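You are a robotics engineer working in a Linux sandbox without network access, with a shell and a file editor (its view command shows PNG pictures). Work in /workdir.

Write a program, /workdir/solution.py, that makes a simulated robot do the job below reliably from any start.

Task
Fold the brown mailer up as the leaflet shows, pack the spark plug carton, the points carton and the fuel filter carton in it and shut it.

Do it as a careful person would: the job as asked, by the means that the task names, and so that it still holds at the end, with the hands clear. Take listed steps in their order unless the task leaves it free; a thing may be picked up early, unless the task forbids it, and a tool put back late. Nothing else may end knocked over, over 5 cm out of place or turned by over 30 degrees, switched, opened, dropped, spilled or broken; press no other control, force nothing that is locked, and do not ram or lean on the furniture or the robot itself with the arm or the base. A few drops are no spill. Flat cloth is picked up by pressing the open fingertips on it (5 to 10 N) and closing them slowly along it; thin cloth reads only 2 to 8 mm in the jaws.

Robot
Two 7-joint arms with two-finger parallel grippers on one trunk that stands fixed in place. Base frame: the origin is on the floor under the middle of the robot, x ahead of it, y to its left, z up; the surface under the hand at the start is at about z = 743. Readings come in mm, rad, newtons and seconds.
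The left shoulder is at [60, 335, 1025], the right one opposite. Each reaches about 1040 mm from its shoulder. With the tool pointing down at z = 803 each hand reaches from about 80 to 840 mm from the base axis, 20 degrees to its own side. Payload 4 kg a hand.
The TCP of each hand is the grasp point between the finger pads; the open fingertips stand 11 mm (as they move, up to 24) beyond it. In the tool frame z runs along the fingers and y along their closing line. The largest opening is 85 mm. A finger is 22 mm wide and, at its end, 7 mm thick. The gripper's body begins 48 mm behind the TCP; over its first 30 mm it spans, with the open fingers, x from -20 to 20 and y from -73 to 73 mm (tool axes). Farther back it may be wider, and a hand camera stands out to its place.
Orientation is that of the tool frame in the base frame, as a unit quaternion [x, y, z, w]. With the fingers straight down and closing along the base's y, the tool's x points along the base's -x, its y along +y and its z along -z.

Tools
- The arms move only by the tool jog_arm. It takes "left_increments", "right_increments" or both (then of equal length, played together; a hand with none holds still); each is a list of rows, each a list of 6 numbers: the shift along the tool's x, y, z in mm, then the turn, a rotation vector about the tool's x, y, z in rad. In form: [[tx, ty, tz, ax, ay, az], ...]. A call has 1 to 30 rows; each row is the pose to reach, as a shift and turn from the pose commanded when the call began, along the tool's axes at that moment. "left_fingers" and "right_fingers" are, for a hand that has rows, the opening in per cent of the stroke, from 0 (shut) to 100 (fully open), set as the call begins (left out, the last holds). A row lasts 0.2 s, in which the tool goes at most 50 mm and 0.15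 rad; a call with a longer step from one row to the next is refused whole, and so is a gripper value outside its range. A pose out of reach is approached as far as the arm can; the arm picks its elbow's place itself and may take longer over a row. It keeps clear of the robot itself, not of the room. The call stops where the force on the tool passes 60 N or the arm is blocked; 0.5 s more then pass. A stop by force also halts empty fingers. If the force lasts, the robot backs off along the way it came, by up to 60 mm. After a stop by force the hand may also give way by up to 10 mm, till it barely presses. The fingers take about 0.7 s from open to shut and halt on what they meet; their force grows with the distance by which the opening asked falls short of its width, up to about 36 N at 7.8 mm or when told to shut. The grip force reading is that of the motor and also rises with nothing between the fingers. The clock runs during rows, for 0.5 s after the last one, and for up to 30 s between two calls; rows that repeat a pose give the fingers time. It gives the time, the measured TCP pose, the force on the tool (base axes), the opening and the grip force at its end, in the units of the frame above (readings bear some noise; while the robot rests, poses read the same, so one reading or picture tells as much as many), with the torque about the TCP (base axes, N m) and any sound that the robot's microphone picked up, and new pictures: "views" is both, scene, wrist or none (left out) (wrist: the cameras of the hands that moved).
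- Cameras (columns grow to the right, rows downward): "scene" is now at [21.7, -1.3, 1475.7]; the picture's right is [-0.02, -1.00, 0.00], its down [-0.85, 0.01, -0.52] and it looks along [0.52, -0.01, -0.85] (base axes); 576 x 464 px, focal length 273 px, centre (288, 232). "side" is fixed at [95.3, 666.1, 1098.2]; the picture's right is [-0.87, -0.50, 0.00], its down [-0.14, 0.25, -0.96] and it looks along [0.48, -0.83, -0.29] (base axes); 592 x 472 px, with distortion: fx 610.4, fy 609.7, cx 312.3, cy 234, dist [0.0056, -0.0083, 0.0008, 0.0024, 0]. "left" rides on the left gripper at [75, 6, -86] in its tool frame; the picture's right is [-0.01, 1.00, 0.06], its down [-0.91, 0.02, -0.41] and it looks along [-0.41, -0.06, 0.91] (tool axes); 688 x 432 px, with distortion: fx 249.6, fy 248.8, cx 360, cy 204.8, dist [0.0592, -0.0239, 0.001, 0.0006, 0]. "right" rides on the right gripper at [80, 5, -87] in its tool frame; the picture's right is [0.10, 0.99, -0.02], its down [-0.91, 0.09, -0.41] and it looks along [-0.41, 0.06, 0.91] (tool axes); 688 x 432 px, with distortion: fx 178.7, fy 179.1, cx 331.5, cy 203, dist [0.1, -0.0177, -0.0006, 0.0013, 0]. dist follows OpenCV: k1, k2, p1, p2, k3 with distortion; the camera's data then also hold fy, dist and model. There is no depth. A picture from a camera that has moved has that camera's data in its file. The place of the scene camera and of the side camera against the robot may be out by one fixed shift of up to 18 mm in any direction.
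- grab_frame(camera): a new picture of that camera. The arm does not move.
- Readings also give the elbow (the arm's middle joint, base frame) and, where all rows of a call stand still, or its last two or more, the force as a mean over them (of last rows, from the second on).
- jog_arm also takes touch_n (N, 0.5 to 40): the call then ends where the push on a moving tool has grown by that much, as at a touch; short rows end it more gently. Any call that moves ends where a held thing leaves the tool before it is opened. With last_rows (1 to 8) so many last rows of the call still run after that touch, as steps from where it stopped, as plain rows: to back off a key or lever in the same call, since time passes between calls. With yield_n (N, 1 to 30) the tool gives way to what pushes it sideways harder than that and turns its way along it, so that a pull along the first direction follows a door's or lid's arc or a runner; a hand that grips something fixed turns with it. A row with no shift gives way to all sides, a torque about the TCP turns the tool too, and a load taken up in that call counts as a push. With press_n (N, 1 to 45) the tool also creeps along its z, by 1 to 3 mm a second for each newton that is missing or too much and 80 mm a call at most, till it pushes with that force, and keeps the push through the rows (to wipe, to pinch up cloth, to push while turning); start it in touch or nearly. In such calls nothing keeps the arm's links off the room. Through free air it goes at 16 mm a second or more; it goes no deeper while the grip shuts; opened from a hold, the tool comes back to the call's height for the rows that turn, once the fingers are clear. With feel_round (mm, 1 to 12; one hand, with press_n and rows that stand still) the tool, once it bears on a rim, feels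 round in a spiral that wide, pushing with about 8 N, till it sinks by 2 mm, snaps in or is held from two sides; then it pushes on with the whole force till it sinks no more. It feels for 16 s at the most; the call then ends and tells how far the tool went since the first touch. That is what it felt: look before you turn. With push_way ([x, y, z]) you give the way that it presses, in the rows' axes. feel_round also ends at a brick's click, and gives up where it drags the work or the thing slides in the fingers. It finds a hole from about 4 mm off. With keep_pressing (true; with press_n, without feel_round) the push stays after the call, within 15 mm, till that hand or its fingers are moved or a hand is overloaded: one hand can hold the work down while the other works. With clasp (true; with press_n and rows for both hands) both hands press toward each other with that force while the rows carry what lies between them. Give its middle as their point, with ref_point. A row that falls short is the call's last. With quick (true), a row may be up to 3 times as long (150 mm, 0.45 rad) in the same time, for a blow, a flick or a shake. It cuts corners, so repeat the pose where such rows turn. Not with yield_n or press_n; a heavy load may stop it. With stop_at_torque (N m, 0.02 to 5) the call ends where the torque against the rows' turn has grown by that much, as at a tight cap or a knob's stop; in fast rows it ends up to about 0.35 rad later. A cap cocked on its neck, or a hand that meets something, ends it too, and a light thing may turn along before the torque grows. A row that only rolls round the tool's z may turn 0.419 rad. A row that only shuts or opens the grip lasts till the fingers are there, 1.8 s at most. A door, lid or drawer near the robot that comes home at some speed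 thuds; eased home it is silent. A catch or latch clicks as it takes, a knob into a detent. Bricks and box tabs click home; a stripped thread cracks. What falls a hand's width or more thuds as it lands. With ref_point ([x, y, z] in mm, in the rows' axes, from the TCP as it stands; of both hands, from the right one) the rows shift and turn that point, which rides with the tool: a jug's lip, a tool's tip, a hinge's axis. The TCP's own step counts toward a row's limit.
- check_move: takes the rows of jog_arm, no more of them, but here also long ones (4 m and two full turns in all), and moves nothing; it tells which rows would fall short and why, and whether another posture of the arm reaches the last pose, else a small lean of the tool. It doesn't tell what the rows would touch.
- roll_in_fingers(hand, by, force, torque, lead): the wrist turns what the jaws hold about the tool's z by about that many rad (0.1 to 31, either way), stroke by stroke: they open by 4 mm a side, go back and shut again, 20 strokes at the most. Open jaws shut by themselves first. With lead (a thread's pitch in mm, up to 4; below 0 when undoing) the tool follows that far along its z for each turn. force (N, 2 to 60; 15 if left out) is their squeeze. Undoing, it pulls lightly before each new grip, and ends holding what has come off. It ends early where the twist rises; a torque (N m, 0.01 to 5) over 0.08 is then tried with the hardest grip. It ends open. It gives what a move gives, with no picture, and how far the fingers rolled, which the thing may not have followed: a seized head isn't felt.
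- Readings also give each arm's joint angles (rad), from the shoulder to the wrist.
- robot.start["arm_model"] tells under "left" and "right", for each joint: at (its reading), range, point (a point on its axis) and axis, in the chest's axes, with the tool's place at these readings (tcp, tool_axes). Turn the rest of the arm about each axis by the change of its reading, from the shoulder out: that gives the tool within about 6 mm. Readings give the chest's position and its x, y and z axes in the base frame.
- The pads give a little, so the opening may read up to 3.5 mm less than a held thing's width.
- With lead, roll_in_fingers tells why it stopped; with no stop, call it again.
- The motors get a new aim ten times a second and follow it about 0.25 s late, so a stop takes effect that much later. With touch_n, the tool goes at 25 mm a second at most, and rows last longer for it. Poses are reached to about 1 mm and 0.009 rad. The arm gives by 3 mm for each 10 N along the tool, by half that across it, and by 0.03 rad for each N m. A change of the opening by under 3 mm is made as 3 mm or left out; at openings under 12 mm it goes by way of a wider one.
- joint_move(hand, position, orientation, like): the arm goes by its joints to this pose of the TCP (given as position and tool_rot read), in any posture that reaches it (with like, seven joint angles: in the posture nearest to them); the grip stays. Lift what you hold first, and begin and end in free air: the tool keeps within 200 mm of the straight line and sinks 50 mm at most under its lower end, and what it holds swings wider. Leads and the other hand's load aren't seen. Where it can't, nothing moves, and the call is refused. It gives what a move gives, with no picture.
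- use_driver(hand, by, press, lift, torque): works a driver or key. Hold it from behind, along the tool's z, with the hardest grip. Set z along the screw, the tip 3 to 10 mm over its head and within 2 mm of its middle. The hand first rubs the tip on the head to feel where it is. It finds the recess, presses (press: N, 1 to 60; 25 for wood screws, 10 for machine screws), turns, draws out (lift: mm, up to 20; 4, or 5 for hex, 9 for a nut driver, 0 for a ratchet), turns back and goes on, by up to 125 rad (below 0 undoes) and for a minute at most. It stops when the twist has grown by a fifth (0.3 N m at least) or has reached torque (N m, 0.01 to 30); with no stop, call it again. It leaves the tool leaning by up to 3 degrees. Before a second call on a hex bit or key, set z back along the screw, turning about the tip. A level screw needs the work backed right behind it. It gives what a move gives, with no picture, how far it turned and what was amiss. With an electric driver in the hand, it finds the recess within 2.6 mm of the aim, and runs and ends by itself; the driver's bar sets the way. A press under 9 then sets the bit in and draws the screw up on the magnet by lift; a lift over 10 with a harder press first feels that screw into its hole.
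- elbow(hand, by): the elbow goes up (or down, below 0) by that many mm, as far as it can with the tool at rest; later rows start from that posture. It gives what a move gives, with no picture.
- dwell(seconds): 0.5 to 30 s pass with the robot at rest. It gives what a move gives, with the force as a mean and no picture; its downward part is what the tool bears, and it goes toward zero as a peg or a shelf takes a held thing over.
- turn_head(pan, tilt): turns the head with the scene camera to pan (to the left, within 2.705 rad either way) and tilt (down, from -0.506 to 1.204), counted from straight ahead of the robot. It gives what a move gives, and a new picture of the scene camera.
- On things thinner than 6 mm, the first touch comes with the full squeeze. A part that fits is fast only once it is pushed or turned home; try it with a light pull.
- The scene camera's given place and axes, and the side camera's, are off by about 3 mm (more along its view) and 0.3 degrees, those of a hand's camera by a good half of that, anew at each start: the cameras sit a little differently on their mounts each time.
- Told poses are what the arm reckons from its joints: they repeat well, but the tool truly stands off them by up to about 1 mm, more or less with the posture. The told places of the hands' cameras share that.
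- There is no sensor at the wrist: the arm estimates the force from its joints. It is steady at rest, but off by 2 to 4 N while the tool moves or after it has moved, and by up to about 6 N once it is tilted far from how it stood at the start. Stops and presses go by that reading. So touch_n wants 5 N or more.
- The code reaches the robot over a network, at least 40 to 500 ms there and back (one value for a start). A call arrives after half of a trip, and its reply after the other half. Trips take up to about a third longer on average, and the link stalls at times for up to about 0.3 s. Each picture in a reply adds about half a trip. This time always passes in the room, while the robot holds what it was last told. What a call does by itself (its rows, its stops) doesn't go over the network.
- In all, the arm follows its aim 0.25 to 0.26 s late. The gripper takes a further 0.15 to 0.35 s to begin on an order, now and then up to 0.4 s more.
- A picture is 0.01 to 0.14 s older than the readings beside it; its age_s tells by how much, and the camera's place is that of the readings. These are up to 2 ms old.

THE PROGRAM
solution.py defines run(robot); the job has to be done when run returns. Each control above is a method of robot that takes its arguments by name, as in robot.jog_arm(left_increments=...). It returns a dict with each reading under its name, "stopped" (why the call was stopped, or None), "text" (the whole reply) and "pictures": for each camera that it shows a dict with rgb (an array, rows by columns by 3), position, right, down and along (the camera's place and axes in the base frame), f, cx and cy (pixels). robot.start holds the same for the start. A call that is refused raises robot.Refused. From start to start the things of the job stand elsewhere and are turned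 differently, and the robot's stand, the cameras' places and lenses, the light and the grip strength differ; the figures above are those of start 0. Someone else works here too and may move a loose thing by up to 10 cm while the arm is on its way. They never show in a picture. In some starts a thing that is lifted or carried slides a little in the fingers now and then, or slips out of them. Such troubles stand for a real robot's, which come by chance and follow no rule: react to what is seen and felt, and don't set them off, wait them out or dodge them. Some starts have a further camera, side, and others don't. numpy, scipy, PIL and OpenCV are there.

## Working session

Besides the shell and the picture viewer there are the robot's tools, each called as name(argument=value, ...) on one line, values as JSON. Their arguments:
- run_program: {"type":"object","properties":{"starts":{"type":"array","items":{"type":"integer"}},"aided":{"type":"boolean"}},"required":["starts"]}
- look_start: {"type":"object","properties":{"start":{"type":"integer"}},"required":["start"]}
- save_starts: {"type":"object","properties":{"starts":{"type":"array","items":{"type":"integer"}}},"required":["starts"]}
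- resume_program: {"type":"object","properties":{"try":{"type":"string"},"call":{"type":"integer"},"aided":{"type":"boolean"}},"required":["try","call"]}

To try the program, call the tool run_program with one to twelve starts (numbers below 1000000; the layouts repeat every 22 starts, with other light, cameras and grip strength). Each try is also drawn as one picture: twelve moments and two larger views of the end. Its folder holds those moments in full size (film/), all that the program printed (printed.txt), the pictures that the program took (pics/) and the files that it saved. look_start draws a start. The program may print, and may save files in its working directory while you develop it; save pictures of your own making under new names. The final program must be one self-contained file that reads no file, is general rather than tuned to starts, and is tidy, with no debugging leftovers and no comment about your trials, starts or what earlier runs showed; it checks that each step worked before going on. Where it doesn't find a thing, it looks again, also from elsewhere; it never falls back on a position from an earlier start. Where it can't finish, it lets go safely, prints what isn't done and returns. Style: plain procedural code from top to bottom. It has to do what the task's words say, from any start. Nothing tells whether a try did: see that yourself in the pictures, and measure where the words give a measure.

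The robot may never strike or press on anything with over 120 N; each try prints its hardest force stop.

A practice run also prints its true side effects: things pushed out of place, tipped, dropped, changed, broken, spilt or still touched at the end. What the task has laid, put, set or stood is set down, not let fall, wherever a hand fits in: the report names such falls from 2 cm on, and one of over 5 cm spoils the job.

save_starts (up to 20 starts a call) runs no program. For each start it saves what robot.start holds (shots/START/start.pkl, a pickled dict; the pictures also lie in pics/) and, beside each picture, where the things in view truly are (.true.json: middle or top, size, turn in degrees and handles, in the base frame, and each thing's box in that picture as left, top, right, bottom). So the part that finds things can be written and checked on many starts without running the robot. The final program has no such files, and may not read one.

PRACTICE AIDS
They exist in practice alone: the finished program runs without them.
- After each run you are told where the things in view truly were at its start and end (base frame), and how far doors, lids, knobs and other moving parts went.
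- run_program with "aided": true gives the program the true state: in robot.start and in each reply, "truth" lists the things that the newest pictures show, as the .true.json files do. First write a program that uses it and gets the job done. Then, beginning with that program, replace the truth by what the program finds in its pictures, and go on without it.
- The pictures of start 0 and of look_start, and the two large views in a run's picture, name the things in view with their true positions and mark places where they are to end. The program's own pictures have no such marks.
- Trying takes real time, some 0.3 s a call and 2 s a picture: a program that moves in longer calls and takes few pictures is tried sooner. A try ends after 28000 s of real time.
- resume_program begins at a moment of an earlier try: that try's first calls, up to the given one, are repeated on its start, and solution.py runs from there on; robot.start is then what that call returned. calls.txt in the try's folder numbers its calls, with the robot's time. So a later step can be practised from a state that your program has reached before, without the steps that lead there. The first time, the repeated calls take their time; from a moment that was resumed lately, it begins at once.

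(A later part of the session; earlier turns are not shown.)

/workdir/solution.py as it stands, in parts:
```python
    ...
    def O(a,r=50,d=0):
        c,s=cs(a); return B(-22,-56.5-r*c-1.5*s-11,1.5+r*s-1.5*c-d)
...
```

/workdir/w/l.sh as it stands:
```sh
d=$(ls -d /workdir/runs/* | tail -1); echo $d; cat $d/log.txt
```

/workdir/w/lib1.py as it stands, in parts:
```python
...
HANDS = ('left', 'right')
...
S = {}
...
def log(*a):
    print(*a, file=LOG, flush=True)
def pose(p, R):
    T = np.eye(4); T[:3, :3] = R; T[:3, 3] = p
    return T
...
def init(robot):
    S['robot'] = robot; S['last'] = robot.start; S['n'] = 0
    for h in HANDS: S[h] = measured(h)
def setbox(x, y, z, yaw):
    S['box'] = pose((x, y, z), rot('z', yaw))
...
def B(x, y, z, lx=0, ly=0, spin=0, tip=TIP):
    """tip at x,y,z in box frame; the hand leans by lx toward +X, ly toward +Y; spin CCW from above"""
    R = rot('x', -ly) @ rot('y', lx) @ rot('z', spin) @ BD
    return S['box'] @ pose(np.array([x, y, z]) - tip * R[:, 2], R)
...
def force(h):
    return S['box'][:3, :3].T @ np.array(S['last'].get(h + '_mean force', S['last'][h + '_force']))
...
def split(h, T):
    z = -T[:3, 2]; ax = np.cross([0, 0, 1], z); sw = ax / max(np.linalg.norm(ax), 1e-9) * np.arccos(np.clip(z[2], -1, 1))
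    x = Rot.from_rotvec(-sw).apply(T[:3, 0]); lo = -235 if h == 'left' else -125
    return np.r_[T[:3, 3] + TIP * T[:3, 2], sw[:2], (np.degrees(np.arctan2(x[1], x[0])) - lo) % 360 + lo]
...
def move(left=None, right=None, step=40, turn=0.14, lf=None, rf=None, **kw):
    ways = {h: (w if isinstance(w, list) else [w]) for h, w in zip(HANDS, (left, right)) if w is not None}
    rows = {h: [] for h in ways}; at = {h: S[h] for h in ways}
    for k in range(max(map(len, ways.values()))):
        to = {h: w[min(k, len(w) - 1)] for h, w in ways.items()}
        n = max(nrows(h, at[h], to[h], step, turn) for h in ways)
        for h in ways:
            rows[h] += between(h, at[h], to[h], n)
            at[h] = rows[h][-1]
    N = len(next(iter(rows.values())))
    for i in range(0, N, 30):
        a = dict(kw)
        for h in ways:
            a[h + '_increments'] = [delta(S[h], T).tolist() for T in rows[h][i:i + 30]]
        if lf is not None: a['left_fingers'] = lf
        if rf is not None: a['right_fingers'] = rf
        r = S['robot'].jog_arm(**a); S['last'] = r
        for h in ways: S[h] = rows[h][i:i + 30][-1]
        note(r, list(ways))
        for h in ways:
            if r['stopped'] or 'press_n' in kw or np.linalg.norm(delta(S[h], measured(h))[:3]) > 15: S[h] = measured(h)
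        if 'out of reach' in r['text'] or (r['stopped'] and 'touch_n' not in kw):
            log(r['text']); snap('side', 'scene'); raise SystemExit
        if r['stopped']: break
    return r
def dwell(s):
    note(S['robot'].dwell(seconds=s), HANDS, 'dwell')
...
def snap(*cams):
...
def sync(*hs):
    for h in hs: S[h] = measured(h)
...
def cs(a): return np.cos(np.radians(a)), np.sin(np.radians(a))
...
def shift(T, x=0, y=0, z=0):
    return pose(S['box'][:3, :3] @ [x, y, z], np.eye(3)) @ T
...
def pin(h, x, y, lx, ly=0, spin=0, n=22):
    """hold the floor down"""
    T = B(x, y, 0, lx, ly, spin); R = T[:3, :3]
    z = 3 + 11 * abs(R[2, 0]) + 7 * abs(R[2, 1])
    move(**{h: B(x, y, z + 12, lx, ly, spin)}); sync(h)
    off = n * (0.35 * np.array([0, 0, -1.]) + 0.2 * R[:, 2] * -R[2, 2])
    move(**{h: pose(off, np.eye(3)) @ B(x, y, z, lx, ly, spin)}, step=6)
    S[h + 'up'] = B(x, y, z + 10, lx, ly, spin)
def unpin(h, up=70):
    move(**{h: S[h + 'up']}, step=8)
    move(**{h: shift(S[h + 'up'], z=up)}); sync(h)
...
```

```bash
cd /workdir && sh w/l.sh
```

```text
/workdir/runs/015_start4
1  r(-22,-91,40) F(0.3,-0.1,1.4) g0  [537,7,737 y90 t0] front=74 Lfe=-9 Rfe=-9
2  r(-23,-25,36) F(0.1,-8.2,4.2) g0  [537,7,737 y90 t0] front=143 Lfe=-17 Rfe=-17
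3  r(-22,-19,27) F(-5.1,-1.5,20.6) g0  [537,7,737 y90 t0] front=153 Lfe=-47 Rfe=-47
4  r(-22,-16,19) F(-8.8,1.8,39.1) g0  [537,7,737 y90 t0] front=162 Lfe=-79 Rfe=-79
    5 side [537,7,737 y90 t0] front=162 Lfe=-79 Rfe=-79
6  r(-22,-32,60) F(0.9,-0.7,1.1) g0  [537,7,737 y90 t0] front=91 Lfe=-40 Rfe=-40
7  r(-22,-91,39) F(0.1,0.6,1.7) g0  [537,7,737 y90 t0] front=89 Lfe=-40 Rfe=-40
8  r(-21,-21,33) F(0.1,-4.2,3.7) g0  [537,7,737 y90 t0] front=148 Lfe=-41 Rfe=-41
9  r(-21,-16,20) F(-3.0,2.9,24.9) g0  [537,7,737 y90 t0] front=161 Lfe=-79 Rfe=-79
10  r(-21,-16,18) F(-8.0,9.8,54.1) g0  [537,7,737 y90 t0] front=162 Lfe=-79 Rfe=-79
    11 side [537,7,737 y90 t0] front=162 Lfe=-79 Rfe=-79
12  r(-24,-33,42) F(0.5,-1.5,0.0) g0  [538,7,737 y90 t0] front=133 Lfe=-43 Rfe=-43
13  r(-22,-91,41) F(0.6,1.5,2.2) g0  [538,7,737 y90 t0] front=94 Lfe=-43 Rfe=-43
14  r(-22,-18,32) F(-0.6,-1.0,3.5) g0  [538,7,737 y90 t0] front=149 Lfe=-44 Rfe=-44
15  r(-22,-13,20) F(-9.3,13.5,44.5) g0  [538,7,737 y90 t0] front=162 Lfe=-79 Rfe=-79
16  r(-22,-14,23) F(-2.3,2.8,8.6) g0 stops so far: 1, the hardest at 68 N | stopped in row 4 (right hand): the force on the tool passed its limit at 68 N (the readings are from after the stop); the commanded pose is now the measured one [538,7,737 y90 t0] front=159 Lfe=-74 Rfe=-74
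t: 66.5
left_position: [504.1, 18.1, 765.0]
left_tool_rot: [0.683, 0.682, -0.183, 0.187]
left_force: [-0.2, 3.0, 5.5]
left_torque: [0.07, 0.41, -0.12]
left_finger_gap: 0.0
left_grasp_force: 13.1
left_joint angles: [0.253, 0.85, -0.127, 1.778, -0.918, 0.515, -1.086]
left_elbow: [367.0, 256.1, 1302.9]
right_position: [551.1, -15.1, 783.2]
right_tool_rot: [1.0, 0.004, -0.004, -0.002]
right_force: [-2.8, -2.3, 8.6]
right_torque: [-0.04, 0.1, 0.12]
right_finger_gap: 0.0
right_grasp_force: 13.6
right_joint angles: [0.508, 0.923, -0.106, 1.293, 0.096, 0.937, -0.625]
right_elbow: [355.0, -172.1, 1279.1]
right joints allow a turn about the tool's z of: [3.142, -4.189]
chest position: [-0.3, -0.1, 1025.0]
chest axes: [[1.0, 0.0, 0.0003], [0.0, 1.0, 0.0001], [-0.0003, -0.0001, 1.0]]
head pan, tilt: [0.033, 0.951]
stops so far: 1, the hardest at 68 N
stopped in row 4 (right hand): the force on the tool passed its limit at 68 N (the readings are from after the stop); the commanded pose is now the measured one
    18 side scene [538,7,737 y90 t0] front=159 Lfe=-74 Rfe=-74
```

```bash
cd /workdir
cat > w/t.py <<'E'
def rebox():
    m = {t['name']: t for t in S['last']['truth']}['brown mailer']
    setbox(m['centre'][0], m['centre'][1], S['box'][2, 3], m['yaw'])
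def drag(x,y,yaw):
    move(B(120,0,60,15),B(-120,0,60,-15),lf=0,rf=0)
    move(B(120,0,15,15),B(-120,0,15,-15)); sync(*HANDS)
    move(B(120,0,0,15),B(-120,0,0,-15),step=5)
    b=S['box']; x0,y0,z=b[:3,3]; a0=np.degrees(np.arctan2(b[1,0],b[0,0])); L=[];R=[]
    for t in np.linspace(0,1,9)[1:]:
        setbox(x0+(x-x0)*t,y0+(y-y0)*t,z,a0+(yaw-a0)*t); L.append(B(120,0,0,15)); R.append(B(-120,0,0,-15))
    move(L,R,step=15)
    move(B(120,0,15,15),B(-120,0,15,-15),step=6); rebox()
def E(x,y,z,lx,ly,spin,ex=-11,ey=0):
    """the fingertip's edge at tool (ex,ey) is at x,y,z"""
    return B(x,y,z,lx,ly,spin) @ pose((-ex,-ey,0),np.eye(3))
def front():
    W=lambda y,z,x=-22: B(x,y-11,z)
    move(B(0,35,50,30,0,90),W(-122,20),rf=0); pin('left',0,35,30,0,90,40); sync('right')
    move(right=W(-122,0.3),step=8)
    P=S['left']
    move(shift(P,y=-3),W(-56.5-47,0.3),step=5)
    def arc(a):
        r=np.interp(a,[0,60,90,130],[47,48,50,55]); return W(-56.5-r*cs(a)[0],0.3+r*cs(a)[1])
    move(right=[arc(a) for a in range(0,151,10)],step=8)
    move(right=W(-4,6),step=4)
    move(right=[W(-5,40),W(-25,70)],step=15); rebox()
def back():
    W=lambda y,z,ly=0: E(0,y,z,0,ly,180)
    A=lambda a,r,ly=0: W(56.5+r*cs(a)[0],0.3+r*cs(a)[1],ly)
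    unpin('left',90); move(B(150,0,110,20,0,45),B(-100,0,110,-10,0,-30)); move(B(0,-25,90,0,-10),[B(-150,150,100,0,0,-90),W(286,25)]); pin('left',0,-25,0,-10,0,35); sync('right'); snap('scene')
    move(right=W(286,0.3),step=8)
    move(right=A(0,212),step=5)
    for a,r in ((5,211),(10,209),(20,205),(30,200),(45,192),(60,183),(75,172)):
        move(right=A(a,r),step=12)
    snap('side')
    move(right=A(88,130,25),step=15)
    move(right=A(90,50,30),step=15);snap('side')
    move(right=[A(105,52,32),A(120,53,35)],step=8)
    move(right=[A(135,54,35),A(150,55,35)],step=8);snap('side')
    move(right=W(2,10,35),step=4)
    move(right=W(1,6,35),step=4);snap('side')
    move(right=[W(8,35,35),A(120,58,35),A(90,70,35),A(70,150,35),A(70,230,0)],step=15);snap('side')
E
cat > w/e.py <<'E'
def run(robot):
    init(robot); setbox(0,0,736,0); rebox()
    front(); back()
E
cat w/lib1.py w/t.py w/e.py > solution.py
```

```text
(no output)
```

resume_program(try="012_start4", call=9, aided=true)

```text
start 4: the program ran to its end; ended at 81 s after 38 calls; force stops 0; side effects: spares box is still touched; picture: runs/016_start4/film.png
truly, at the start (base frame, mm): brown mailer middle [565.0, 68.0, 737.0], turned 99.0 degrees; spark plug carton middle [593.0, -357.0, 748.0], turned 99.0 degrees; brown mailer inside top [561.0, 67.0, 739.0], turned 99.0 degrees; points carton middle [671.0, 442.0, 748.0], turned 66.0 degrees; fuel filter carton middle [680.0, -217.0, 748.0], turned -134.0 degrees; brown mailer right wall top middle [540.0, 225.0, 737.0], turned to 0.0 degrees (shut 90.0, open 0.0); brown mailer right inner wall middle [535.0, 257.0, 737.0], turned to 0.0 degrees (shut 90.0, open 0.0); brown mailer right back ear middle [463.0, 173.0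, 737.0], turned to 0.0 degrees (shut 90.0, open 0.0); brown mailer right outer wall middle [545.0, 193.0, 737.0], turned to -0.0 degrees (shut 90.0, open 0.0); brown mailer left inner wall middle [595.0, -122.0, 737.0], turned to 0.0 degrees (shut 90.0, open 0.0); brown mailer right lid wing middle [380.0, 148.0, 737.0], turned to 0.0 degrees (shut 90.0, open 0.0); brown mailer right front ear middle [629.0, 199.0, 737.0], turned to -0.0 degrees (shut 90.0, open 0.0); brown mailer left wall top middle [590.0, -90.0, 737.0], turned to 0.0 degrees (shut 90.0, open 0.0); brown mailer back wall middle [480.0, 54.0, 737.0], turned to -0.0 degrees (shut 90.0, open 0.0); brown mailer left outer wall middle [585.0, -58.0, 737.0], turned to -0.0 degrees (shut 90.0, open 0.0); brown mailer lid middle [397.0, 41.0, 737.0], turned to -0.0 degrees (shut 90.0, open 0.0)
truly, at the end (base frame, mm): brown mailer middle [543.0, 5.0, 737.0], turned 90.0 degrees; spark plug carton middle [593.0, -357.0, 748.0], turned 99.0 degrees; brown mailer inside top [539.0, 5.0, 739.0], turned 90.0 degrees; points carton middle [671.0, 442.0, 748.0], turned 66.0 degrees; fuel filter carton middle [680.0, -217.0, 748.0], turned -134.0 degrees; brown mailer front wall middle [603.0, 5.0, 766.0], turned to 83.4 degrees (shut 90.0, open 0.0); brown mailer back wall middle [458.0, 6.0, 737.0], turned to -0.0 degrees (shut 90.0, open 0.0); brown mailer right front ear middle [618.0, 120.0, 763.0], turned to -37.0 degrees (shut 90.0, open 0.0); brown mailer left front ear middle [618.0, -110.0, 763.0], turned to -37.0 degrees (shut 90.0, open 0.0); brown mailer right outer wall middle [544.0, 133.0, 737.0], turned to 0.0 degrees (shut 90.0, open 0.0); brown mailer left outer wall middle [543.0, -122.0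, 737.0], turned to 0.1 degrees (shut 90.0, open 0.0); brown mailer right wall top middle [544.0, 165.0, 737.0], turned to 0.1 degrees (shut 90.0, open 0.0); brown mailer left wall top middle [543.0, -155.0, 737.0], turned to 0.1 degrees (shut 90.0, open 0.0); brown mailer right back ear middle [459.0, 125.0, 737.0], turned to 0.0 degrees (shut 90.0, open 0.0); brown mailer left back ear middle [459.0, -114.0, 737.0], turned to 0.0 degrees (shut 90.0, open 0.0); brown mailer right inner wall middle [544.0, 197.0, 737.0], turned to -0.0 degrees (shut 90.0, open 0.0)
truly, parts that move: brown mailer right wall top turns from 90 (shut) to 0 (open) degrees: 0 at the start, 0 to 0.1 on the way, 0.1 at the end; brown mailer right inner wall turns from 90 (shut) to 0 (open) degrees: 0 at the start, 0 to 0 on the way, -0 at the end; brown mailer right back ear turns from 90 (shut) to 0 (open) degrees: 0 at the start, 0 to 0 on the way, 0 at the end; brown mailer right outer wall turns from 90 (shut) to 0 (open) degrees: -0 at the start, -0 to 0.1 on the way, 0 at the end; brown mailer left inner wall turns from 90 (shut) to 0 (open) degrees: 0 at the start, 0 to 0 on the way, -0 at the end; brown mailer right lid wing turns from 90 (shut) to 0 (open) degrees: 0 at the start, 0 to 0 on the way, -0 at the end; brown mailer right front ear turns from 90 (shut) to 0 (open) degrees: -0 at the start, -77.8 to -0 on the way, -37 at the end; brown mailer left wall top turns from 90 (shut) to 0 (open) degrees: 0 at the start, 0 to 0.1 on the way, 0.1 at the end
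```

```bash
cd /workdir && sh w/l.sh
```

```text
/workdir/runs/016_start4
1  l(-0,34,51) F(0.7,-1.1,0.8) g0 r(-21,-132,20) F(0.8,0.3,0.7) g0  [537,8,737 y90 t0] 
2  l(-1,35,21) F(1.0,-1.5,1.9) g0  [537,8,737 y90 t0] 
3  l(-2,34,8) F(8.8,7.1,36.2) g0  [537,7,737 y90 t0] 
4  r(-22,-134,-0) F(0.9,1.0,0.0) g0  [537,7,737 y90 t0] 
5  l(-2,34,8) F(10.2,10.4,39.4) g0 r(-23,-125,5) F(2.4,-14.0,-0.9) g0  [537,7,737 y90 t0] front=4
6  r(-23,-24,40) F(-3.1,0.8,13.1) g0  [537,7,737 y90 t0] front=139 Lfe=-7 Rfe=-7
7  r(-24,-22,37) F(-3.5,1.2,15.1) g0  [537,7,737 y90 t0] front=143 Lfe=-16 Rfe=-16
8  r(-23,-13,20) F(-7.9,9.0,25.6) g0  [537,7,737 y90 t0] front=161 Lfe=-78 Rfe=-78
9  r(-22,-36,70) F(-0.1,0.7,-0.3) g0  [537,7,737 y90 t0] front=84 Lfe=-37 Rfe=-37
10  l(-1,34,8) F(2.7,-0.3,16.2) g0  [537,7,737 y90 t0] front=84 Lfe=-37 Rfe=-37
11  l(-1,35,90) F(1.5,-0.6,-0.4) g0  [537,7,737 y90 t0] front=84 Lfe=-37 Rfe=-37
12  l(150,-0,110) F(0.0,-0.4,0.1) g0 r(-100,-0,110) F(1.0,0.2,-0.4) g0  [537,7,737 y90 t0] front=84 Lfe=-37 Rfe=-37
13  l(-0,-25,89) F(0.7,-0.7,-0.1) g0 r(-54,244,50) F(0.7,-1.2,1.4) g0  [537,7,737 y90 t0] front=84 Lfe=-37 Rfe=-37
14  l(-0,-25,89) F(0.0,-1.1,-0.1) g0 r(-0,296,23) F(0.1,-0.4,0.2) g0  [537,7,737 y90 t0] front=84 Lfe=-37 Rfe=-37
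15  l(-0,-26,17) F(-0.1,-1.3,1.2) g0  [537,7,737 y90 t0] front=84 Lfe=-37 Rfe=-37
16  l(-0,-25,4) F(6.4,7.4,28.7) g0  [537,7,737 y90 t0] front=84 Lfe=-37 Rfe=-37
    17 scene [537,7,737 y90 t0] front=84 Lfe=-37 Rfe=-37
18  r(-0,297,0) F(0.4,-0.7,2.5) g0  [537,7,737 y90 t0] front=84 Lfe=-37 Rfe=-37
19  r(-1,284,0) F(-0.1,8.3,1.2) g0  [540,6,737 y90 t0] front=84 Lfe=-37 Rfe=-37
20  r(-1,282,18) F(-0.8,7.7,-0.6) g0  [541,6,737 y90 t0] back=2 front=84 Lfe=-37 lid=3 Rfe=-37
21  r(-1,279,37) F(-0.5,8.9,0.7) g0  [542,5,737 y90 t0] back=4 front=83 Lfe=-37 lid=6 Rfe=-37 tuck=2
22  r(-1,260,71) F(0.4,1.3,0.6) g0  [543,5,737 y90 t0] front=83 Lfe=-37 Rfe=-37
23  r(-1,240,101) F(0.4,0.2,0.3) g0  [543,5,737 y90 t0] front=83 Lfe=-37 Rfe=-37
24  r(-1,203,137) F(0.8,0.2,0.5) g0  [543,5,737 y90 t0] front=83 Lfe=-37 Rfe=-37
25  r(-1,158,159) F(-0.3,2.0,-0.6) g0  [543,5,737 y90 t0] front=83 Lfe=-37 Rfe=-37
26  r(-2,111,166) F(-0.1,1.2,0.7) g0  [543,5,737 y90 t0] front=83 Lfe=-37 Rfe=-37
    27 side [543,5,737 y90 t0] front=83 Lfe=-37 Rfe=-37
28  r(-1,70,126) F(0.3,0.6,0.2) g0  [543,5,737 y90 t0] front=83 Lfe=-37 Rfe=-37
29  r(-1,65,44) F(2.1,1.3,1.1) g0  [543,5,737 y90 t0] front=83 Lfe=-37 Rfe=-37
    30 side [543,5,737 y90 t0] front=83 Lfe=-37 Rfe=-37
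31  r(-0,38,40) F(2.8,0.2,0.1) g0  [543,5,737 y90 t0] front=83 Lfe=-37 Rfe=-37
32  r(-2,17,21) F(2.0,0.8,0.4) g0  [543,5,737 y90 t0] front=83 Lfe=-37 Rfe=-37
    33 side [543,5,737 y90 t0] front=83 Lfe=-37 Rfe=-37
34  r(-1,12,8) F(-0.3,5.4,11.6) g0  [543,5,737 y90 t0] front=83 Lfe=-37 Rfe=-37
35  r(-1,12,8) F(-2.7,9.5,19.9) g0  [543,5,737 y90 t0] front=83 Lfe=-37 Rfe=-37
    36 side [543,5,737 y90 t0] front=83 Lfe=-37 Rfe=-37
37  r(-1,145,217) F(-0.4,-0.3,1.4) g0  [543,5,737 y90 t0] front=83 Lfe=-37 Rfe=-37
    38 side [543,5,737 y90 t0] front=83 Lfe=-37 Rfe=-37
```

```bash
cd /workdir
cat >> w/lib1.py <<'E'
def trim(h, f, n=2):
    for i in range(n):
        d = force(h) - f
        if np.abs(d).max() < 2.5: break
        move(**{h: shift(S[h], *(0.5 * d))}, step=6)
def pin(h, x, y, lx, ly=0, spin=0, n=22, fx=0, fy=0):
    T = B(x, y, 0, lx, ly, spin); R = T[:3, :3]
    z = 3 + 11 * abs(R[2, 0]) + 7 * abs(R[2, 1])
    move(**{h: B(x, y, z + 12, lx, ly, spin)}); sync(h)
    move(**{h: B(x, y, z - 0.3 * n, lx, ly, spin)}, step=6)
    trim(h, [fx, fy, n], 3)
    S[h + 'up'] = B(x, y, z + 10, lx, ly, spin)
E
sed -i "s/ or np.linalg.norm(delta(S\[h\], measured(h))\[:3\]) > 15//" w/lib1.py
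python - <<'E'
s=open('/workdir/w/t.py').read()
a=s.index("    move(right=W(286,0.3)"); b=s.index("    snap('side')\n    move(right=A(88")
s=s[:a]+"""    move(right=W(286,-55),step=20)
    for y,z in ((216,-55),(215,-25),(211,5),(203,40),(188,75),(165,110),(135,135),(100,155),(55,165)):
        move(right=W(56.5+y,z),step=10)
"""+s[b:]
s=s.replace("pin('left',0,35,30,0,90,40)","pin('left',0,35,30,0,90,38,0,7)").replace("move(shift(P,y=-3),W(-56.5-47,0.3),step=5)","move(right=W(-56.5-47,0.3),step=5)").replace("move(right=W(-4,6),step=4)","move(right=W(-7,6),step=4); dwell(3)").replace("0,-10,0,35)","0,-10,0,30,0,-2)")
open('/workdir/w/t.py','w').write(s)
E
cat w/lib1.py w/t.py w/e.py > solution.py
```

```text
(no output)
```

resume_program(try="012_start4", call=9, aided=true)

```text
start 4: the program ran to its end; ended at 87 s after 44 calls; force stops 1, the hardest at 60 N; side effects: spares box is still touched; spares box lid is still touched; spares box flap is still touched; picture: runs/017_start4/film.png
truly, at the start (base frame, mm): brown mailer middle [565.0, 68.0, 737.0], turned 99.0 degrees; spark plug carton middle [593.0, -357.0, 748.0], turned 99.0 degrees; brown mailer inside top [561.0, 67.0, 739.0], turned 99.0 degrees; points carton middle [671.0, 442.0, 748.0], turned 66.0 degrees; fuel filter carton middle [680.0, -217.0, 748.0], turned -134.0 degrees; brown mailer right wall top middle [540.0, 225.0, 737.0], turned to 0.0 degrees (shut 90.0, open 0.0); brown mailer right inner wall middle [535.0, 257.0, 737.0], turned to 0.0 degrees (shut 90.0, open 0.0); brown mailer right back ear middle [463.0, 173.0, 737.0], turned to 0.0 degrees (shut 90.0, open 0.0); brown mailer right outer wall middle [545.0, 193.0, 737.0], turned to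 -0.0 degrees (shut 90.0, open 0.0); brown mailer left inner wall middle [595.0, -122.0, 737.0], turned to 0.0 degrees (shut 90.0, open 0.0); brown mailer right lid wing middle [380.0, 148.0, 737.0], turned to 0.0 degrees (shut 90.0, open 0.0); brown mailer right front ear middle [629.0, 199.0, 737.0], turned to -0.0 degrees (shut 90.0, open 0.0); brown mailer left wall top middle [590.0, -90.0, 737.0], turned to 0.0 degrees (shut 90.0, open 0.0); brown mailer back wall middle [480.0, 54.0, 737.0], turned to -0.0 degrees (shut 90.0, open 0.0); brown mailer left outer wall middle [585.0, -58.0, 737.0], turned to -0.0 degrees (shut 90.0, open 0.0); brown mailer lid middle [397.0, 41.0, 737.0], turned to -0.0 degrees (shut 90.0, open 0.0)
truly, at the end (base frame, mm): brown mailer middle [544.0, 11.0, 737.0], turned 90.0 degrees; spark plug carton middle [593.0, -357.0, 748.0], turned 99.0 degrees; brown mailer inside top [540.0, 11.0, 739.0], turned 90.0 degrees; points carton middle [671.0, 442.0, 748.0], turned 66.0 degrees; fuel filter carton middle [680.0, -217.0, 748.0], turned -134.0 degrees; brown mailer lid middle [500.0, 11.0, 771.0], turned to 143.0 degrees (shut 90.0, open 0.0); brown mailer tuck flap middle [557.0, 11.0, 789.0], turned to -92.5 degrees (shut 90.0, open 0.0); brown mailer front wall middle [599.0, 11.0, 766.0], turned to 92.1 degrees (shut 90.0, open 0.0); brown mailer back wall middle [466.0, 11.0, 758.0], turned to 44.5 degrees (shut 90.0, open 0.0); brown mailer right lid wing middle [502.0, 118.0, 778.0], turned to -19.5 degrees (shut 90.0, open 0.0); brown mailer left lid wing middle [502.0, -96.0, 778.0], turned to -19.5 degrees (shut 90.0, open 0.0); brown mailer right front ear middle [616.0, 124.0, 766.0], turned to -41.9 degrees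 (shut 90.0, open 0.0); brown mailer left front ear middle [616.0, -103.0, 766.0], turned to -41.9 degrees (shut 90.0, open 0.0); brown mailer right back ear middle [467.0, 130.0, 757.0], turned to 0.0 degrees (shut 90.0, open 0.0); brown mailer right outer wall middle [544.0, 138.0, 738.0], turned to 0.7 degrees (shut 90.0, open 0.0); brown mailer left outer wall middle [544.0, -117.0, 738.0], turned to 0.7 degrees (shut 90.0, open 0.0)
truly, parts that move: brown mailer right wall top turns from 90 (shut) to 0 (open) degrees: 0 at the start, 0 to 0.1 on the way, 0.1 at the end; brown mailer right inner wall turns from 90 (shut) to 0 (open) degrees: 0 at the start, 0 to 0 on the way, -0 at the end; brown mailer right back ear turns from 90 (shut) to 0 (open) degrees: 0 at the start, 0 to 0 on the way, 0 at the end; brown mailer right outer wall turns from 90 (shut) to 0 (open) degrees: -0 at the start, -0 to 0.7 on the way, 0.7 at the end; brown mailer left inner wall turns from 90 (shut) to 0 (open) degrees: 0 at the start, 0 to 0 on the way, -0 at the end; brown mailer right lid wing turns from 90 (shut) to 0 (open) degrees: 0 at the start, -19.8 to 0 on the way, -19.5 at the end; brown mailer right front ear turns from 90 (shut) to 0 (open) degrees: -0 at the start, -77.9 to -0 on the way, -41.9 at the end; brown mailer left wall top turns from 90 (shut) to 0 (open) degrees: 0 at the start, 0 to 0.1 on the way, 0.1 at the end
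```

```bash
cd /workdir && sh w/l.sh
```

```text
/workdir/runs/017_start4
1  l(-0,34,51) F(0.7,-1.1,0.8) g0 r(-21,-132,20) F(0.8,0.3,0.7) g0  [537,8,737 y90 t0] 
2  l(-1,35,21) F(1.0,-1.5,1.9) g0  [537,8,737 y90 t0] 
3  l(-0,35,8) F(2.7,2.3,19.9) g0  [537,8,737 y90 t0] 
4  l(-0,35,8) F(5.8,8.6,37.2) g0  [537,8,737 y90 t0] 
5  l(-0,35,8) F(1.8,7.2,35.4) g0  [537,8,737 y90 t0] 
6  l(-0,35,8) F(2.4,8.1,39.2) g0  [537,8,737 y90 t0] 
7  r(-22,-133,0) F(-0.4,0.9,1.0) g0  [537,8,737 y90 t0] 
8  r(-23,-125,4) F(2.0,-12.8,-1.2) g0  [537,8,737 y90 t0] front=4
9  r(-23,-25,40) F(-2.8,1.4,13.0) g0  [537,7,737 y90 t0] front=139 Lfe=-7 Rfe=-7
10  r(-23,-22,37) F(-3.8,0.1,14.3) g0  [537,7,737 y90 t0] front=143 Lfe=-16 Rfe=-16
11  r(-21,-20,19) F(-2.4,3.3,21.7) g0  [537,8,737 y90 t0] front=161 Lfe=-76 Rfe=-76
12 dwell l(-0,35,8) F(2.0,7.4,38.7) g0 r(-21,-20,19) F(-2.4,3.0,21.3) g0  [537,8,737 y90 t0] front=161 Lfe=-78 Rfe=-78
13  r(-22,-38,69) F(-0.2,1.1,0.2) g0  [537,8,737 y90 t0] front=92 Lfe=-42 Rfe=-42
14  l(1,35,19) F(3.2,-0.2,0.8) g0  [537,9,737 y90 t0] front=92 Lfe=-42 Rfe=-42
15  l(0,35,110) F(1.6,-0.8,0.1) g0  [537,9,737 y90 t0] front=92 Lfe=-42 Rfe=-42
16  l(150,-0,110) F(1.7,0.0,0.3) g0 r(-100,-1,109) F(0.5,-0.5,0.9) g0  [537,9,737 y90 t0] front=92 Lfe=-42 Rfe=-42
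17  l(-0,-24,89) F(-1.4,-1.6,-0.5) g0 r(-53,244,50) F(0.1,-0.6,2.1) g0  [537,9,737 y90 t0] front=92 Lfe=-42 Rfe=-42
18  l(-0,-25,89) F(-1.3,-1.6,-0.5) g0 r(-0,295,23) F(-0.6,-0.4,0.1) g0  [537,9,737 y90 t0] front=92 Lfe=-42 Rfe=-42
19  l(0,-25,16) F(-1.0,-1.0,1.3) g0  [537,9,737 y90 t0] front=92 Lfe=-42 Rfe=-42
20  l(-0,-25,4) F(2.6,2.7,12.6) g0  [537,9,737 y90 t0] front=92 Lfe=-42 Rfe=-42
21  l(-0,-25,4) F(3.4,3.6,25.6) g0  [537,9,737 y90 t0] front=92 Lfe=-42 Rfe=-42
22  l(-0,-25,4) F(2.1,1.0,27.5) g0  [537,9,737 y90 t0] front=92 Lfe=-42 Rfe=-42
23  l(-0,-25,4) F(-0.5,-1.3,26.9) g0  [537,9,737 y90 t0] front=92 Lfe=-42 Rfe=-42
    24 scene [537,9,737 y90 t0] front=92 Lfe=-42 Rfe=-42
25  r(-1,298,-55) F(-0.2,1.1,0.2) g0  [537,9,737 y90 t0] front=92 Lfe=-42 Rfe=-42
26  r(-0,291,-56) F(-0.2,13.7,0.6) g0  [538,9,737 y90 t0] front=92 Lfe=-42 Rfe=-42 tuck=-1
27  r(-0,288,-26) F(0.3,9.4,0.1) g0  [538,10,737 y90 t0] back=3 front=92 Lfe=-42 lid=5 Rfe=-42 tuck=2
28  r(-0,282,5) F(-0.0,5.9,1.0) g0  [538,10,737 y90 t0] back=8 front=92 Lfe=-42 lid=9 Rfe=-42 tuck=3
29  r(0,272,40) F(-0.0,3.3,1.5) g0  [538,10,737 y90 t0] back=13 front=92 Lfe=-42 lid=12 Rfe=-42 tuck=3
30  r(0,256,75) F(-0.0,2.6,-0.8) g0  [538,10,737 y90 t0] back=19 front=92 Lfe=-42 lid=14 Rfe=-42 tuck=4
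31  r(0,233,110) F(0.3,2.1,0.0) g0  [538,10,737 y90 t0] back=29 front=92 Lfe=-42 lid=14 Rfe=-42 tuck=4
32  r(1,204,135) F(1.7,3.2,0.8) g0  [538,10,737 y90 t0] back=35 front=92 Lfe=-42 lid=20 Rfe=-42 tuck=5
33  r(0,167,154) F(-0.4,1.8,1.3) g0  [538,10,737 y90 t0] back=46 front=92 Lfe=-42 lid=22 Rfe=-42 tuck=5
34  r(0,122,165) F(-1.4,2.9,3.1) g0  [538,10,737 y90 t0] back=46 front=92 Lfe=-42 lid=37 Rfe=-42 tuck=5
    35 side [538,10,737 y90 t0] back=46 front=92 Lfe=-42 lid=37 Rfe=-42 tuck=5
36  r(1,71,125) F(1.6,1.5,2.2) g0  [538,10,737 y90 t0] back=29 front=92 Lfe=-42 lid=86 Rfe=-42 tuck=1
37  r(2,69,49) F(-0.4,6.9,14.6) g0  [538,10,737 y90 t0] front=92 Lfe=-42 Lwing=-1 lid=136 Rfe=-42 Rwing=-1 tuck=-18
    38 side [538,10,737 y90 t0] front=92 Lfe=-42 Lwing=-1 lid=136 Rfe=-42 Rwing=-1 tuck=-18
39  r(4,44,47) F(0.2,9.5,20.7) g0  [544,11,737 y90 t0] back=20 front=92 Lfe=-42 Lwing=-6 Louter=1 lid=140 Rfe=-42 Rwing=-6 Router=1 tuck=-43
40  r(5,21,41) F(-4.4,16.5,38.2) g0  [544,11,737 y90 t0] back=47 front=92 Lfe=-42 Lwing=-13 Louter=1 lid=142 Rfe=-42 Rwing=-13 Router=1 tuck=-99
    41 side [544,11,737 y90 t0] back=47 front=92 Lfe=-42 Lwing=-13 Louter=1 lid=142 Rfe=-42 Rwing=-13 tuck=-99
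42  r(7,14,40) F(-0.9,4.7,9.3) g0 stops so far: 1, the hardest at 60 N | stopped in row 5 (right hand): the force on the tool passed its limit at 60 N (the readings are from after the stop); the commanded pose is now the measured one [544,11,737 y90 t0] back=44 front=92 Lfe=-42 Lwing=-20 Louter=1 lid=143 Rfe=-42 Rwing=-20 Router=1 tuck=-92
t: 86.7
left_position: [570.7, 9.9, 764.3]
left_tool_rot: [0.997, 0.0, -0.072, 0.006]
left_force: [1.6, 1.3, 3.1]
left_torque: [0.13, 0.18, -0.03]
left_finger_gap: 0.0
left_grasp_force: 13.2
left_joint angles: [0.499, 1.065, -0.038, 1.035, -0.054, 1.161, -0.496]
left_elbow: [386.1, 158.9, 1228.9]
right_position: [508.4, 15.0, 795.8]
right_tool_rot: [-0.003, 0.95, 0.005, 0.312]
right_force: [-4.7, -0.9, 9.3]
right_torque: [-0.14, -0.18, 0.01]
right_finger_gap: 0.0
right_grasp_force: 13.1
right_joint angles: [0.52, 0.876, -0.59, 1.895, 1.689, 0.881, 0.85]
right_elbow: [342.2, -175.8, 1297.0]
right joints allow a turn about the tool's z of: [4.014, -2.094]
chest position: [-0.5, -0.1, 1024.7]
chest axes: [[1.0, 0.0, 0.0003], [0.0, 1.0, 0.0], [-0.0003, 0.0, 1.0]]
head pan, tilt: [0.033, 0.951]
stops so far: 1, the hardest at 60 N
stopped in row 5 (right hand): the force on the tool passed its limit at 60 N (the readings are from after the stop); the commanded pose is now the measured one
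    44 side scene [544,11,737 y90 t0] back=44 front=92 Lfe=-42 Lwing=-20 Louter=1 lid=143 Rfe=-42 Rwing=-20 Router=1 tuck=-92
```

```bash
cd /workdir && python - <<'E'
s=open('/workdir/w/t.py').read()
a=s.index("    for y,z in ((216"); b=s.index("    move(right=[A(105")
s=s[:a]+"""    move(right=[W(56.5+y,z) for y,z in ((219,-55),(217,-25),(212,5),(203,40),(188,75),(165,110))],step=12)
    for y,z in ((135,143),(100,170),(55,190),(0,197)):
        move(right=W(56.5+y,z),step=15)
    move(right=A(90,185,30),step=15); snap('side')
    move(right=A(86,120,32),step=15)
    move(right=A(82,50,32),step=15);snap('side')
"""+s[b:]
s=s.replace("    move(right=W(286,-55)","def back2():\n    W=lambda y,z,ly=0: E(0,y,z,0,ly,180)\n    A=lambda a,r,ly=0: W(56.5+r*cs(a)[0],0.3+r*cs(a)[1],ly)\n    move(right=W(286,-55)")
open('/workdir/w/t.py','w').write(s)
s=open('/workdir/w/lib1.py').read()
s=s.replace("log(r['text']); snap","snap")
open('/workdir/w/lib1.py','w').write(s)
E
cat > w/e.py <<'E'
def run(robot):
    init(robot); setbox(0,0,736,0); rebox()
    back2()
E
cat > w/b.sh <<'E'
cd /workdir; cat w/lib1.py w/t.py w/e.py > solution.py
E
sh w/b.sh; sed -n 32,35p runs/017_start4/calls.txt | cut -c1-100
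```

```text
32 63.8 s jog_arm
33 63.9 s grab_frame
34 65.5 s jog_arm
35 66.5 s jog_arm
```

resume_program(try="017_start4", call=33, aided=true)

```text
start 4: the program ran to its end; ended at 75 s after 8 calls; force stops 0; side effects: spares box is still touched; spares box flap is still touched; picture: runs/018_start4/film.png
truly, at the start (base frame, mm): brown mailer middle [565.0, 68.0, 737.0], turned 99.0 degrees; spark plug carton middle [593.0, -357.0, 748.0], turned 99.0 degrees; brown mailer inside top [561.0, 67.0, 739.0], turned 99.0 degrees; points carton middle [671.0, 442.0, 748.0], turned 66.0 degrees; fuel filter carton middle [680.0, -217.0, 748.0], turned -134.0 degrees; brown mailer right wall top middle [540.0, 225.0, 737.0], turned to 0.0 degrees (shut 90.0, open 0.0); brown mailer right inner wall middle [535.0, 257.0, 737.0], turned to 0.0 degrees (shut 90.0, open 0.0); brown mailer right back ear middle [463.0, 173.0, 737.0], turned to 0.0 degrees (shut 90.0, open 0.0); brown mailer right outer wall middle [545.0, 193.0, 737.0], turned to -0.0 degrees (shut 90.0, open 0.0); brown mailer left inner wall middle [595.0, -122.0, 737.0], turned to 0.0 degrees (shut 90.0, open 0.0); brown mailer right lid wing middle [380.0, 148.0, 737.0], turned to 0.0 degrees (shut 90.0, open 0.0); brown mailer right front ear middle [629.0, 199.0, 737.0], turned to -0.0 degrees (shut 90.0, open 0.0); brown mailer left wall top middle [590.0, -90.0, 737.0], turned to 0.0 degrees (shut 90.0, open 0.0); brown mailer back wall middle [480.0, 54.0, 737.0], turned to -0.0 degrees (shut 90.0, open 0.0); brown mailer left outer wall middle [585.0, -58.0, 737.0], turned to -0.0 degrees (shut 90.0, open 0.0); brown mailer lid middle [397.0, 41.0, 737.0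], turned to -0.0 degrees (shut 90.0, open 0.0)
truly, at the end (base frame, mm): brown mailer middle [537.0, 9.0, 737.0], turned 90.0 degrees; spark plug carton middle [593.0, -357.0, 748.0], turned 99.0 degrees; brown mailer inside top [533.0, 9.0, 739.0], turned 90.0 degrees; points carton middle [671.0, 442.0, 748.0], turned 66.0 degrees; fuel filter carton middle [680.0, -217.0, 748.0], turned -134.0 degrees; brown mailer front wall middle [593.0, 10.0, 766.0], turned to 92.3 degrees (shut 90.0, open 0.0); brown mailer tuck flap middle [442.0, 9.0, 926.0], turned to 4.3 degrees (shut 90.0, open 0.0); brown mailer back wall middle [471.0, 9.0, 765.0], turned to 69.5 degrees (shut 90.0, open 0.0); brown mailer lid middle [452.0, 9.0, 846.0], turned to 11.8 degrees (shut 90.0, open 0.0); brown mailer left front ear middle [610.0, -104.0, 766.0], turned to -42.0 degrees (shut 90.0, open 0.0); brown mailer right front ear middle [609.0, 123.0, 766.0], turned to -42.0 degrees (shut 90.0, open 0.0); brown mailer left outer wall middle [538.0, -118.0, 737.0], turned to 0.0 degrees (shut 90.0, open 0.0); brown mailer right outer wall middle [536.0, 137.0, 737.0], turned to 0.0 degrees (shut 90.0, open 0.0); brown mailer right lid wing middle [451.0, 117.0, 847.0], turned to 0.0 degrees (shut 90.0, open 0.0); brown mailer left back ear middle [472.0, -111.0, 763.0], turned to 0.0 degrees (shut 90.0, open 0.0); brown mailer left lid wing middle [453.0, -99.0, 847.0], turned to 0.0 degrees (shut 90.0, open 0.0)
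truly, parts that move: brown mailer right wall top turns from 90 (shut) to 0 (open) degrees: 0 at the start, 0 to 0.1 on the way, 0.1 at the end; brown mailer right inner wall turns from 90 (shut) to 0 (open) degrees: 0 at the start, 0 to 0 on the way, -0 at the end; brown mailer right back ear turns from 90 (shut) to 0 (open) degrees: 0 at the start, 0 to 0 on the way, 0 at the end; brown mailer right outer wall turns from 90 (shut) to 0 (open) degrees: -0 at the start, -0 to -0 on the way, 0 at the end; brown mailer left inner wall turns from 90 (shut) to 0 (open) degrees: 0 at the start, 0 to 0 on the way, -0 at the end; brown mailer right lid wing turns from 90 (shut) to 0 (open) degrees: 0 at the start, 0 to 0 on the way, 0 at the end; brown mailer right front ear turns from 90 (shut) to 0 (open) degrees: -0 at the start, -77.9 to -0 on the way, -42 at the end; brown mailer left wall top turns from 90 (shut) to 0 (open) degrees: 0 at the start, 0 to 0.1 on the way, 0.1 at the end
```

```bash
cd /workdir && sh w/l.sh
```

```text
/workdir/runs/018_start4
1  r(-1,298,-55) F(-0.2,1.0,-0.1) g0  [537,9,737 y90 t0] front=92 Lfe=-42 Rfe=-42
2  r(0,233,110) F(-1.1,2.4,0.3) g0  [537,9,737 y90 t0] back=29 front=92 Lfe=-42 lid=14 Rfe=-42 tuck=4
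3  r(1,203,143) F(-0.1,1.8,0.0) g0  [537,9,737 y90 t0] back=41 front=92 Lfe=-42 lid=14 Rfe=-42 tuck=4
4  r(0,168,169) F(-1.4,2.9,0.6) g0  [537,9,737 y90 t0] back=52 front=92 Lfe=-42 lid=13 Rfe=-42 tuck=4
5  r(1,122,189) F(-0.2,2.4,1.9) g0  [537,9,737 y90 t0] back=66 front=92 Lfe=-42 lid=12 Rfe=-42 tuck=4
6  r(1,109,191) F(-0.3,1.4,1.5) g0 right hand SHORT: row 2 (row 2: the arm would meet the other arm; short by 15.0 mm and 0.0 rad) [537,9,737 y90 t0] back=70 front=92 Lfe=-42 lid=12 Rfe=-42 tuck=4
    8 side scene [537,9,737 y90 t0] back=70 front=92 Lfe=-42 lid=12 Rfe=-42 tuck=4
```

```bash
cd /workdir && python - <<'E'
s=open('/workdir/w/t.py').read()
s=s.replace("E(0,y,z,0,ly,180)","E(-45,y,z,-12,ly,180)").replace("B(0,-25,90,0,-10)","B(35,-25,90,12,-10)").replace("pin('left',0,-25,0,-10,0,30,0,-2)","pin('left',35,-25,12,-10,0,25,0,-2)")
s=s.replace("move(right=[W(56.5+y,z) for y,z in ((219,-55),(217,-25),(212,5),(203,40),(188,75),(165,110))],step=12)\n    for y,z in ((135,143),(100,170),(55,190),(0,197)):\n        move(right=W(56.5+y,z),step=15)","move(right=[W(56.5+y,z) for y,z in ((219,-55),(217,-25),(212,5),(203,40),(188,75),(165,110),(135,143),(100,170),(55,190),(10,197))],step=14)")
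open('/workdir/w/t.py','w').write(s)
E
cat > w/e.py <<'E'
def run(robot):
    init(robot); setbox(0,0,736,0); rebox()
    front(); log('----'); back(); back2()
E
sh w/b.sh; echo 'd=$(ls -d /workdir/runs/* | tail -1); echo $d; awk "/^----/{s=\"\"} {s=s \$0 \"\\n\"} END{printf \"%s\", s}" $d/log.txt' > w/l.sh
```

```text
(no output)
```

resume_program(try="012_start4", call=9, aided=true)

```text
start 4: the program ran to its end; ended at 91 s after 39 calls; force stops 0; side effects: spares box is still touched; picture: runs/019_start4/film.png
truly, at the start (base frame, mm): brown mailer middle [565.0, 68.0, 737.0], turned 99.0 degrees; spark plug carton middle [593.0, -357.0, 748.0], turned 99.0 degrees; brown mailer inside top [561.0, 67.0, 739.0], turned 99.0 degrees; points carton middle [671.0, 442.0, 748.0], turned 66.0 degrees; fuel filter carton middle [680.0, -217.0, 748.0], turned -134.0 degrees; brown mailer right wall top middle [540.0, 225.0, 737.0], turned to 0.0 degrees (shut 90.0, open 0.0); brown mailer right inner wall middle [535.0, 257.0, 737.0], turned to 0.0 degrees (shut 90.0, open 0.0); brown mailer right back ear middle [463.0, 173.0, 737.0], turned to 0.0 degrees (shut 90.0, open 0.0); brown mailer right outer wall middle [545.0, 193.0, 737.0], turned to -0.0 degrees (shut 90.0, open 0.0); brown mailer left inner wall middle [595.0, -122.0, 737.0], turned to 0.0 degrees (shut 90.0, open 0.0); brown mailer right lid wing middle [380.0, 148.0, 737.0], turned to 0.0 degrees (shut 90.0, open 0.0); brown mailer right front ear middle [629.0, 199.0, 737.0], turned to -0.0 degrees (shut 90.0, open 0.0); brown mailer left wall top middle [590.0, -90.0, 737.0], turned to 0.0 degrees (shut 90.0, open 0.0); brown mailer back wall middle [480.0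, 54.0, 737.0], turned to -0.0 degrees (shut 90.0, open 0.0); brown mailer left outer wall middle [585.0, -58.0, 737.0], turned to -0.0 degrees (shut 90.0, open 0.0); brown mailer lid middle [397.0, 41.0, 737.0], turned to -0.0 degrees (shut 90.0, open 0.0)
truly, at the end (base frame, mm): brown mailer middle [542.0, 8.0, 737.0], turned 93.0 degrees; spark plug carton middle [593.0, -357.0, 748.0], turned 99.0 degrees; brown mailer inside top [538.0, 7.0, 739.0], turned 93.0 degrees; points carton middle [671.0, 442.0, 748.0], turned 66.0 degrees; fuel filter carton middle [680.0, -217.0, 748.0], turned -134.0 degrees; brown mailer front wall middle [597.0, 10.0, 766.0], turned to 91.7 degrees (shut 90.0, open 0.0); brown mailer right front ear middle [608.0, 124.0, 765.0], turned to -41.1 degrees (shut 90.0, open 0.0); brown mailer tuck flap middle [388.0, 0.0, 898.0], turned to 1.1 degrees (shut 90.0, open 0.0); brown mailer right outer wall middle [536.0, 135.0, 737.0], turned to 0.0 degrees (shut 90.0, open 0.0); brown mailer back wall middle [480.0, 5.0, 766.0], turned to 80.3 degrees (shut 90.0, open 0.0); brown mailer right wall top middle [534.0, 167.0, 737.0], turned to 0.1 degrees (shut 90.0, open 0.0); brown mailer right back ear middle [461.0, 119.0, 762.0], turned to -35.8 degrees (shut 90.0, open 0.0); brown mailer lid middle [440.0, 3.0, 836.0], turned to -30.6 degrees (shut 90.0, open 0.0); brown mailer right inner wall middle [533.0, 199.0, 737.0], turned to 0.0 degrees (shut 90.0, open 0.0); brown mailer left lid wing middle [444.0, -105.0, 837.0], turned to 0.0 degrees (shut 90.0, open 0.0); brown mailer left front ear middle [619.0, -103.0, 765.0], turned to -41.1 degrees (shut 90.0, open 0.0)
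truly, parts that move: brown mailer right wall top turns from 90 (shut) to 0 (open) degrees: 0 at the start, 0 to 0.1 on the way, 0.1 at the end; brown mailer right inner wall turns from 90 (shut) to 0 (open) degrees: 0 at the start, 0 to 0 on the way, 0 at the end; brown mailer right back ear turns from 90 (shut) to 0 (open) degrees: 0 at the start, -75.4 to 0.1 on the way, -35.8 at the end; brown mailer right outer wall turns from 90 (shut) to 0 (open) degrees: -0 at the start, -0 to 0.1 on the way, 0 at the end; brown mailer left inner wall turns from 90 (shut) to 0 (open) degrees: 0 at the start, 0 to 0 on the way, -0 at the end; brown mailer right lid wing turns from 90 (shut) to 0 (open) degrees: 0 at the start, 0 to 0 on the way, 0 at the end; brown mailer right front ear turns from 90 (shut) to 0 (open) degrees: -0 at the start, -77.3 to -0 on the way, -41.1 at the end; brown mailer left wall top turns from 90 (shut) to 0 (open) degrees: 0 at the start, 0 to 0.1 on the way, 0.1 at the end
```

```bash
cd /workdir && sh w/l.sh
```

```text
/workdir/runs/019_start4
----
13  l(2,33,19) F(2.2,-1.2,0.0) g0  [536,8,737 y90 t0] front=92 Lfe=-41 Rfe=-41
14  l(1,33,109) F(3.0,0.7,-0.4) g0  [536,8,737 y90 t0] front=92 Lfe=-41 Rfe=-41
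15  l(151,0,109) F(0.6,-0.7,1.0) g0 r(-99,-2,109) F(1.1,-1.1,0.6) g0  [536,8,737 y90 t0] front=92 Lfe=-41 Rfe=-41
16  l(35,-25,89) F(-0.1,-0.8,-0.5) g0 r(-83,244,51) F(0.8,-0.1,1.2) g0  [536,8,737 y90 t0] front=92 Lfe=-41 Rfe=-41
17  l(35,-25,89) F(-0.6,-0.6,-0.3) g0 r(-45,296,24) F(-0.6,-0.8,0.2) g0  [536,8,737 y90 t0] front=92 Lfe=-41 Rfe=-41
18  l(35,-25,18) F(-0.3,-1.0,1.5) g0  [536,8,737 y90 t0] front=92 Lfe=-41 Rfe=-41
19  l(35,-25,5) F(2.3,1.6,9.9) g0  [536,8,737 y90 t0] front=92 Lfe=-41 Rfe=-41
20  l(35,-25,4) F(3.5,3.1,20.7) g0  [536,8,737 y90 t0] front=92 Lfe=-41 Rfe=-41
21  l(35,-25,4) F(0.9,0.7,22.1) g0  [536,8,737 y90 t0] front=92 Lfe=-41 Rfe=-41
22  l(36,-25,4) F(0.9,-0.5,23.5) g0  [536,8,737 y90 t0] front=92 Lfe=-41 Rfe=-41
    23 scene [536,8,737 y90 t0] front=92 Lfe=-41 Rfe=-41
24  r(-45,297,-55) F(-0.1,-0.6,2.2) g0  [536,8,737 y90 t0] front=92 Lfe=-41 Rfe=-41
25  r(-45,99,193) F(-1.3,2.2,1.5) g0  [537,8,737 y90 t0] back=72 front=92 lid=12 Rfe=-41 tuck=4
26  r(-45,77,196) F(-0.2,2.7,1.8) g0  [537,8,737 y90 t0] back=79 front=92 lid=11 Rfe=-41 tuck=4
27  r(-44,66,179) F(1.2,0.8,0.1) g0  [537,8,737 y90 t0] back=84 front=92 lid=9 Rfe=-41 tuck=2
    28 side [537,8,737 y90 t0] back=84 front=92 lid=9 Rfe=-41 tuck=2
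29  r(-44,74,114) F(0.9,0.5,0.8) g0  [537,8,737 y90 t0] back=83 front=92 lid=6 Rfe=-41 tuck=1
30  r(-45,73,42) F(-0.4,4.2,3.6) g0  [537,8,737 y90 t0] back=81 front=92 lid=1 Rfe=-41 tuck=1
    31 side [537,8,737 y90 t0] back=81 front=92 lid=1 Rfe=-41 tuck=1
32  r(-45,43,39) F(-0.5,8.1,4.7) g0  [540,7,737 y92 t0] back=114 front=92 lid=-9 Rfe=-41
33  r(-44,22,26) F(-1.8,12.6,15.9) g0  [541,8,737 y93 t0] back=140 front=92 Lbe=-8 lid=-50 Rbe=-8 Rfe=-41
    34 side [541,8,737 y93 t0] back=140 front=92 Lbe=-9 lid=-51 Rbe=-9 Rfe=-41
35  r(-44,18,21) F(-7.8,21.6,42.4) g0  [542,8,737 y93 t0] back=149 front=92 Lbe=-33 lid=-63 Rbe=-33 Rfe=-41
36  r(-44,16,17) F(-7.0,20.8,40.3) g0  [542,8,737 y93 t0] back=160 front=92 Lbe=-74 lid=-78 Rbe=-74 Rfe=-41
    37 side [542,8,737 y93 t0] back=160 front=92 Lbe=-75 lid=-78 Rbe=-75 Rfe=-41
38  r(-45,145,215) F(0.3,-0.3,1.7) g0  [542,8,737 y93 t0] back=80 front=92 Lfe=-41 lid=-31 Rbe=-36 Rfe=-41 tuck=1
    39 side [542,8,737 y93 t0] back=80 front=92 Lfe=-41 lid=-31 Rbe=-36 Rfe=-41 tuck=1
```

```bash
cd /workdir && cat > w/v.sh <<'E'
# crop montage of the side pictures of the last run: v.sh cols [cam]
d=$(ls -d /workdir/runs/* | tail -1)
python - $d $1 ${2:-side} <<'P'
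import sys,glob,cv2,numpy as np
d,cols,cam=sys.argv[1],int(sys.argv[2]),sys.argv[3]
ims=[]
for f in sorted(glob.glob(f'{d}/pics/*_{cam}.png')):
    im=cv2.imread(f)
    if cam=='side': im=cv2.resize(im[130:380,200:500],None,fx=1.3,fy=1.3,interpolation=cv2.INTER_CUBIC)
    cv2.putText(im,f.split('/')[-1][:3],(3,14),0,0.5,(0,255,255),1); ims.append(im)
while len(ims)%cols: ims.append(ims[0]*0)
cv2.imwrite('/workdir/w/a.png',np.vstack([np.hstack(ims[i:i+cols]) for i in range(0,len(ims),cols)]))
P
E
sh w/v.sh 3
```

```text
(no output)
```

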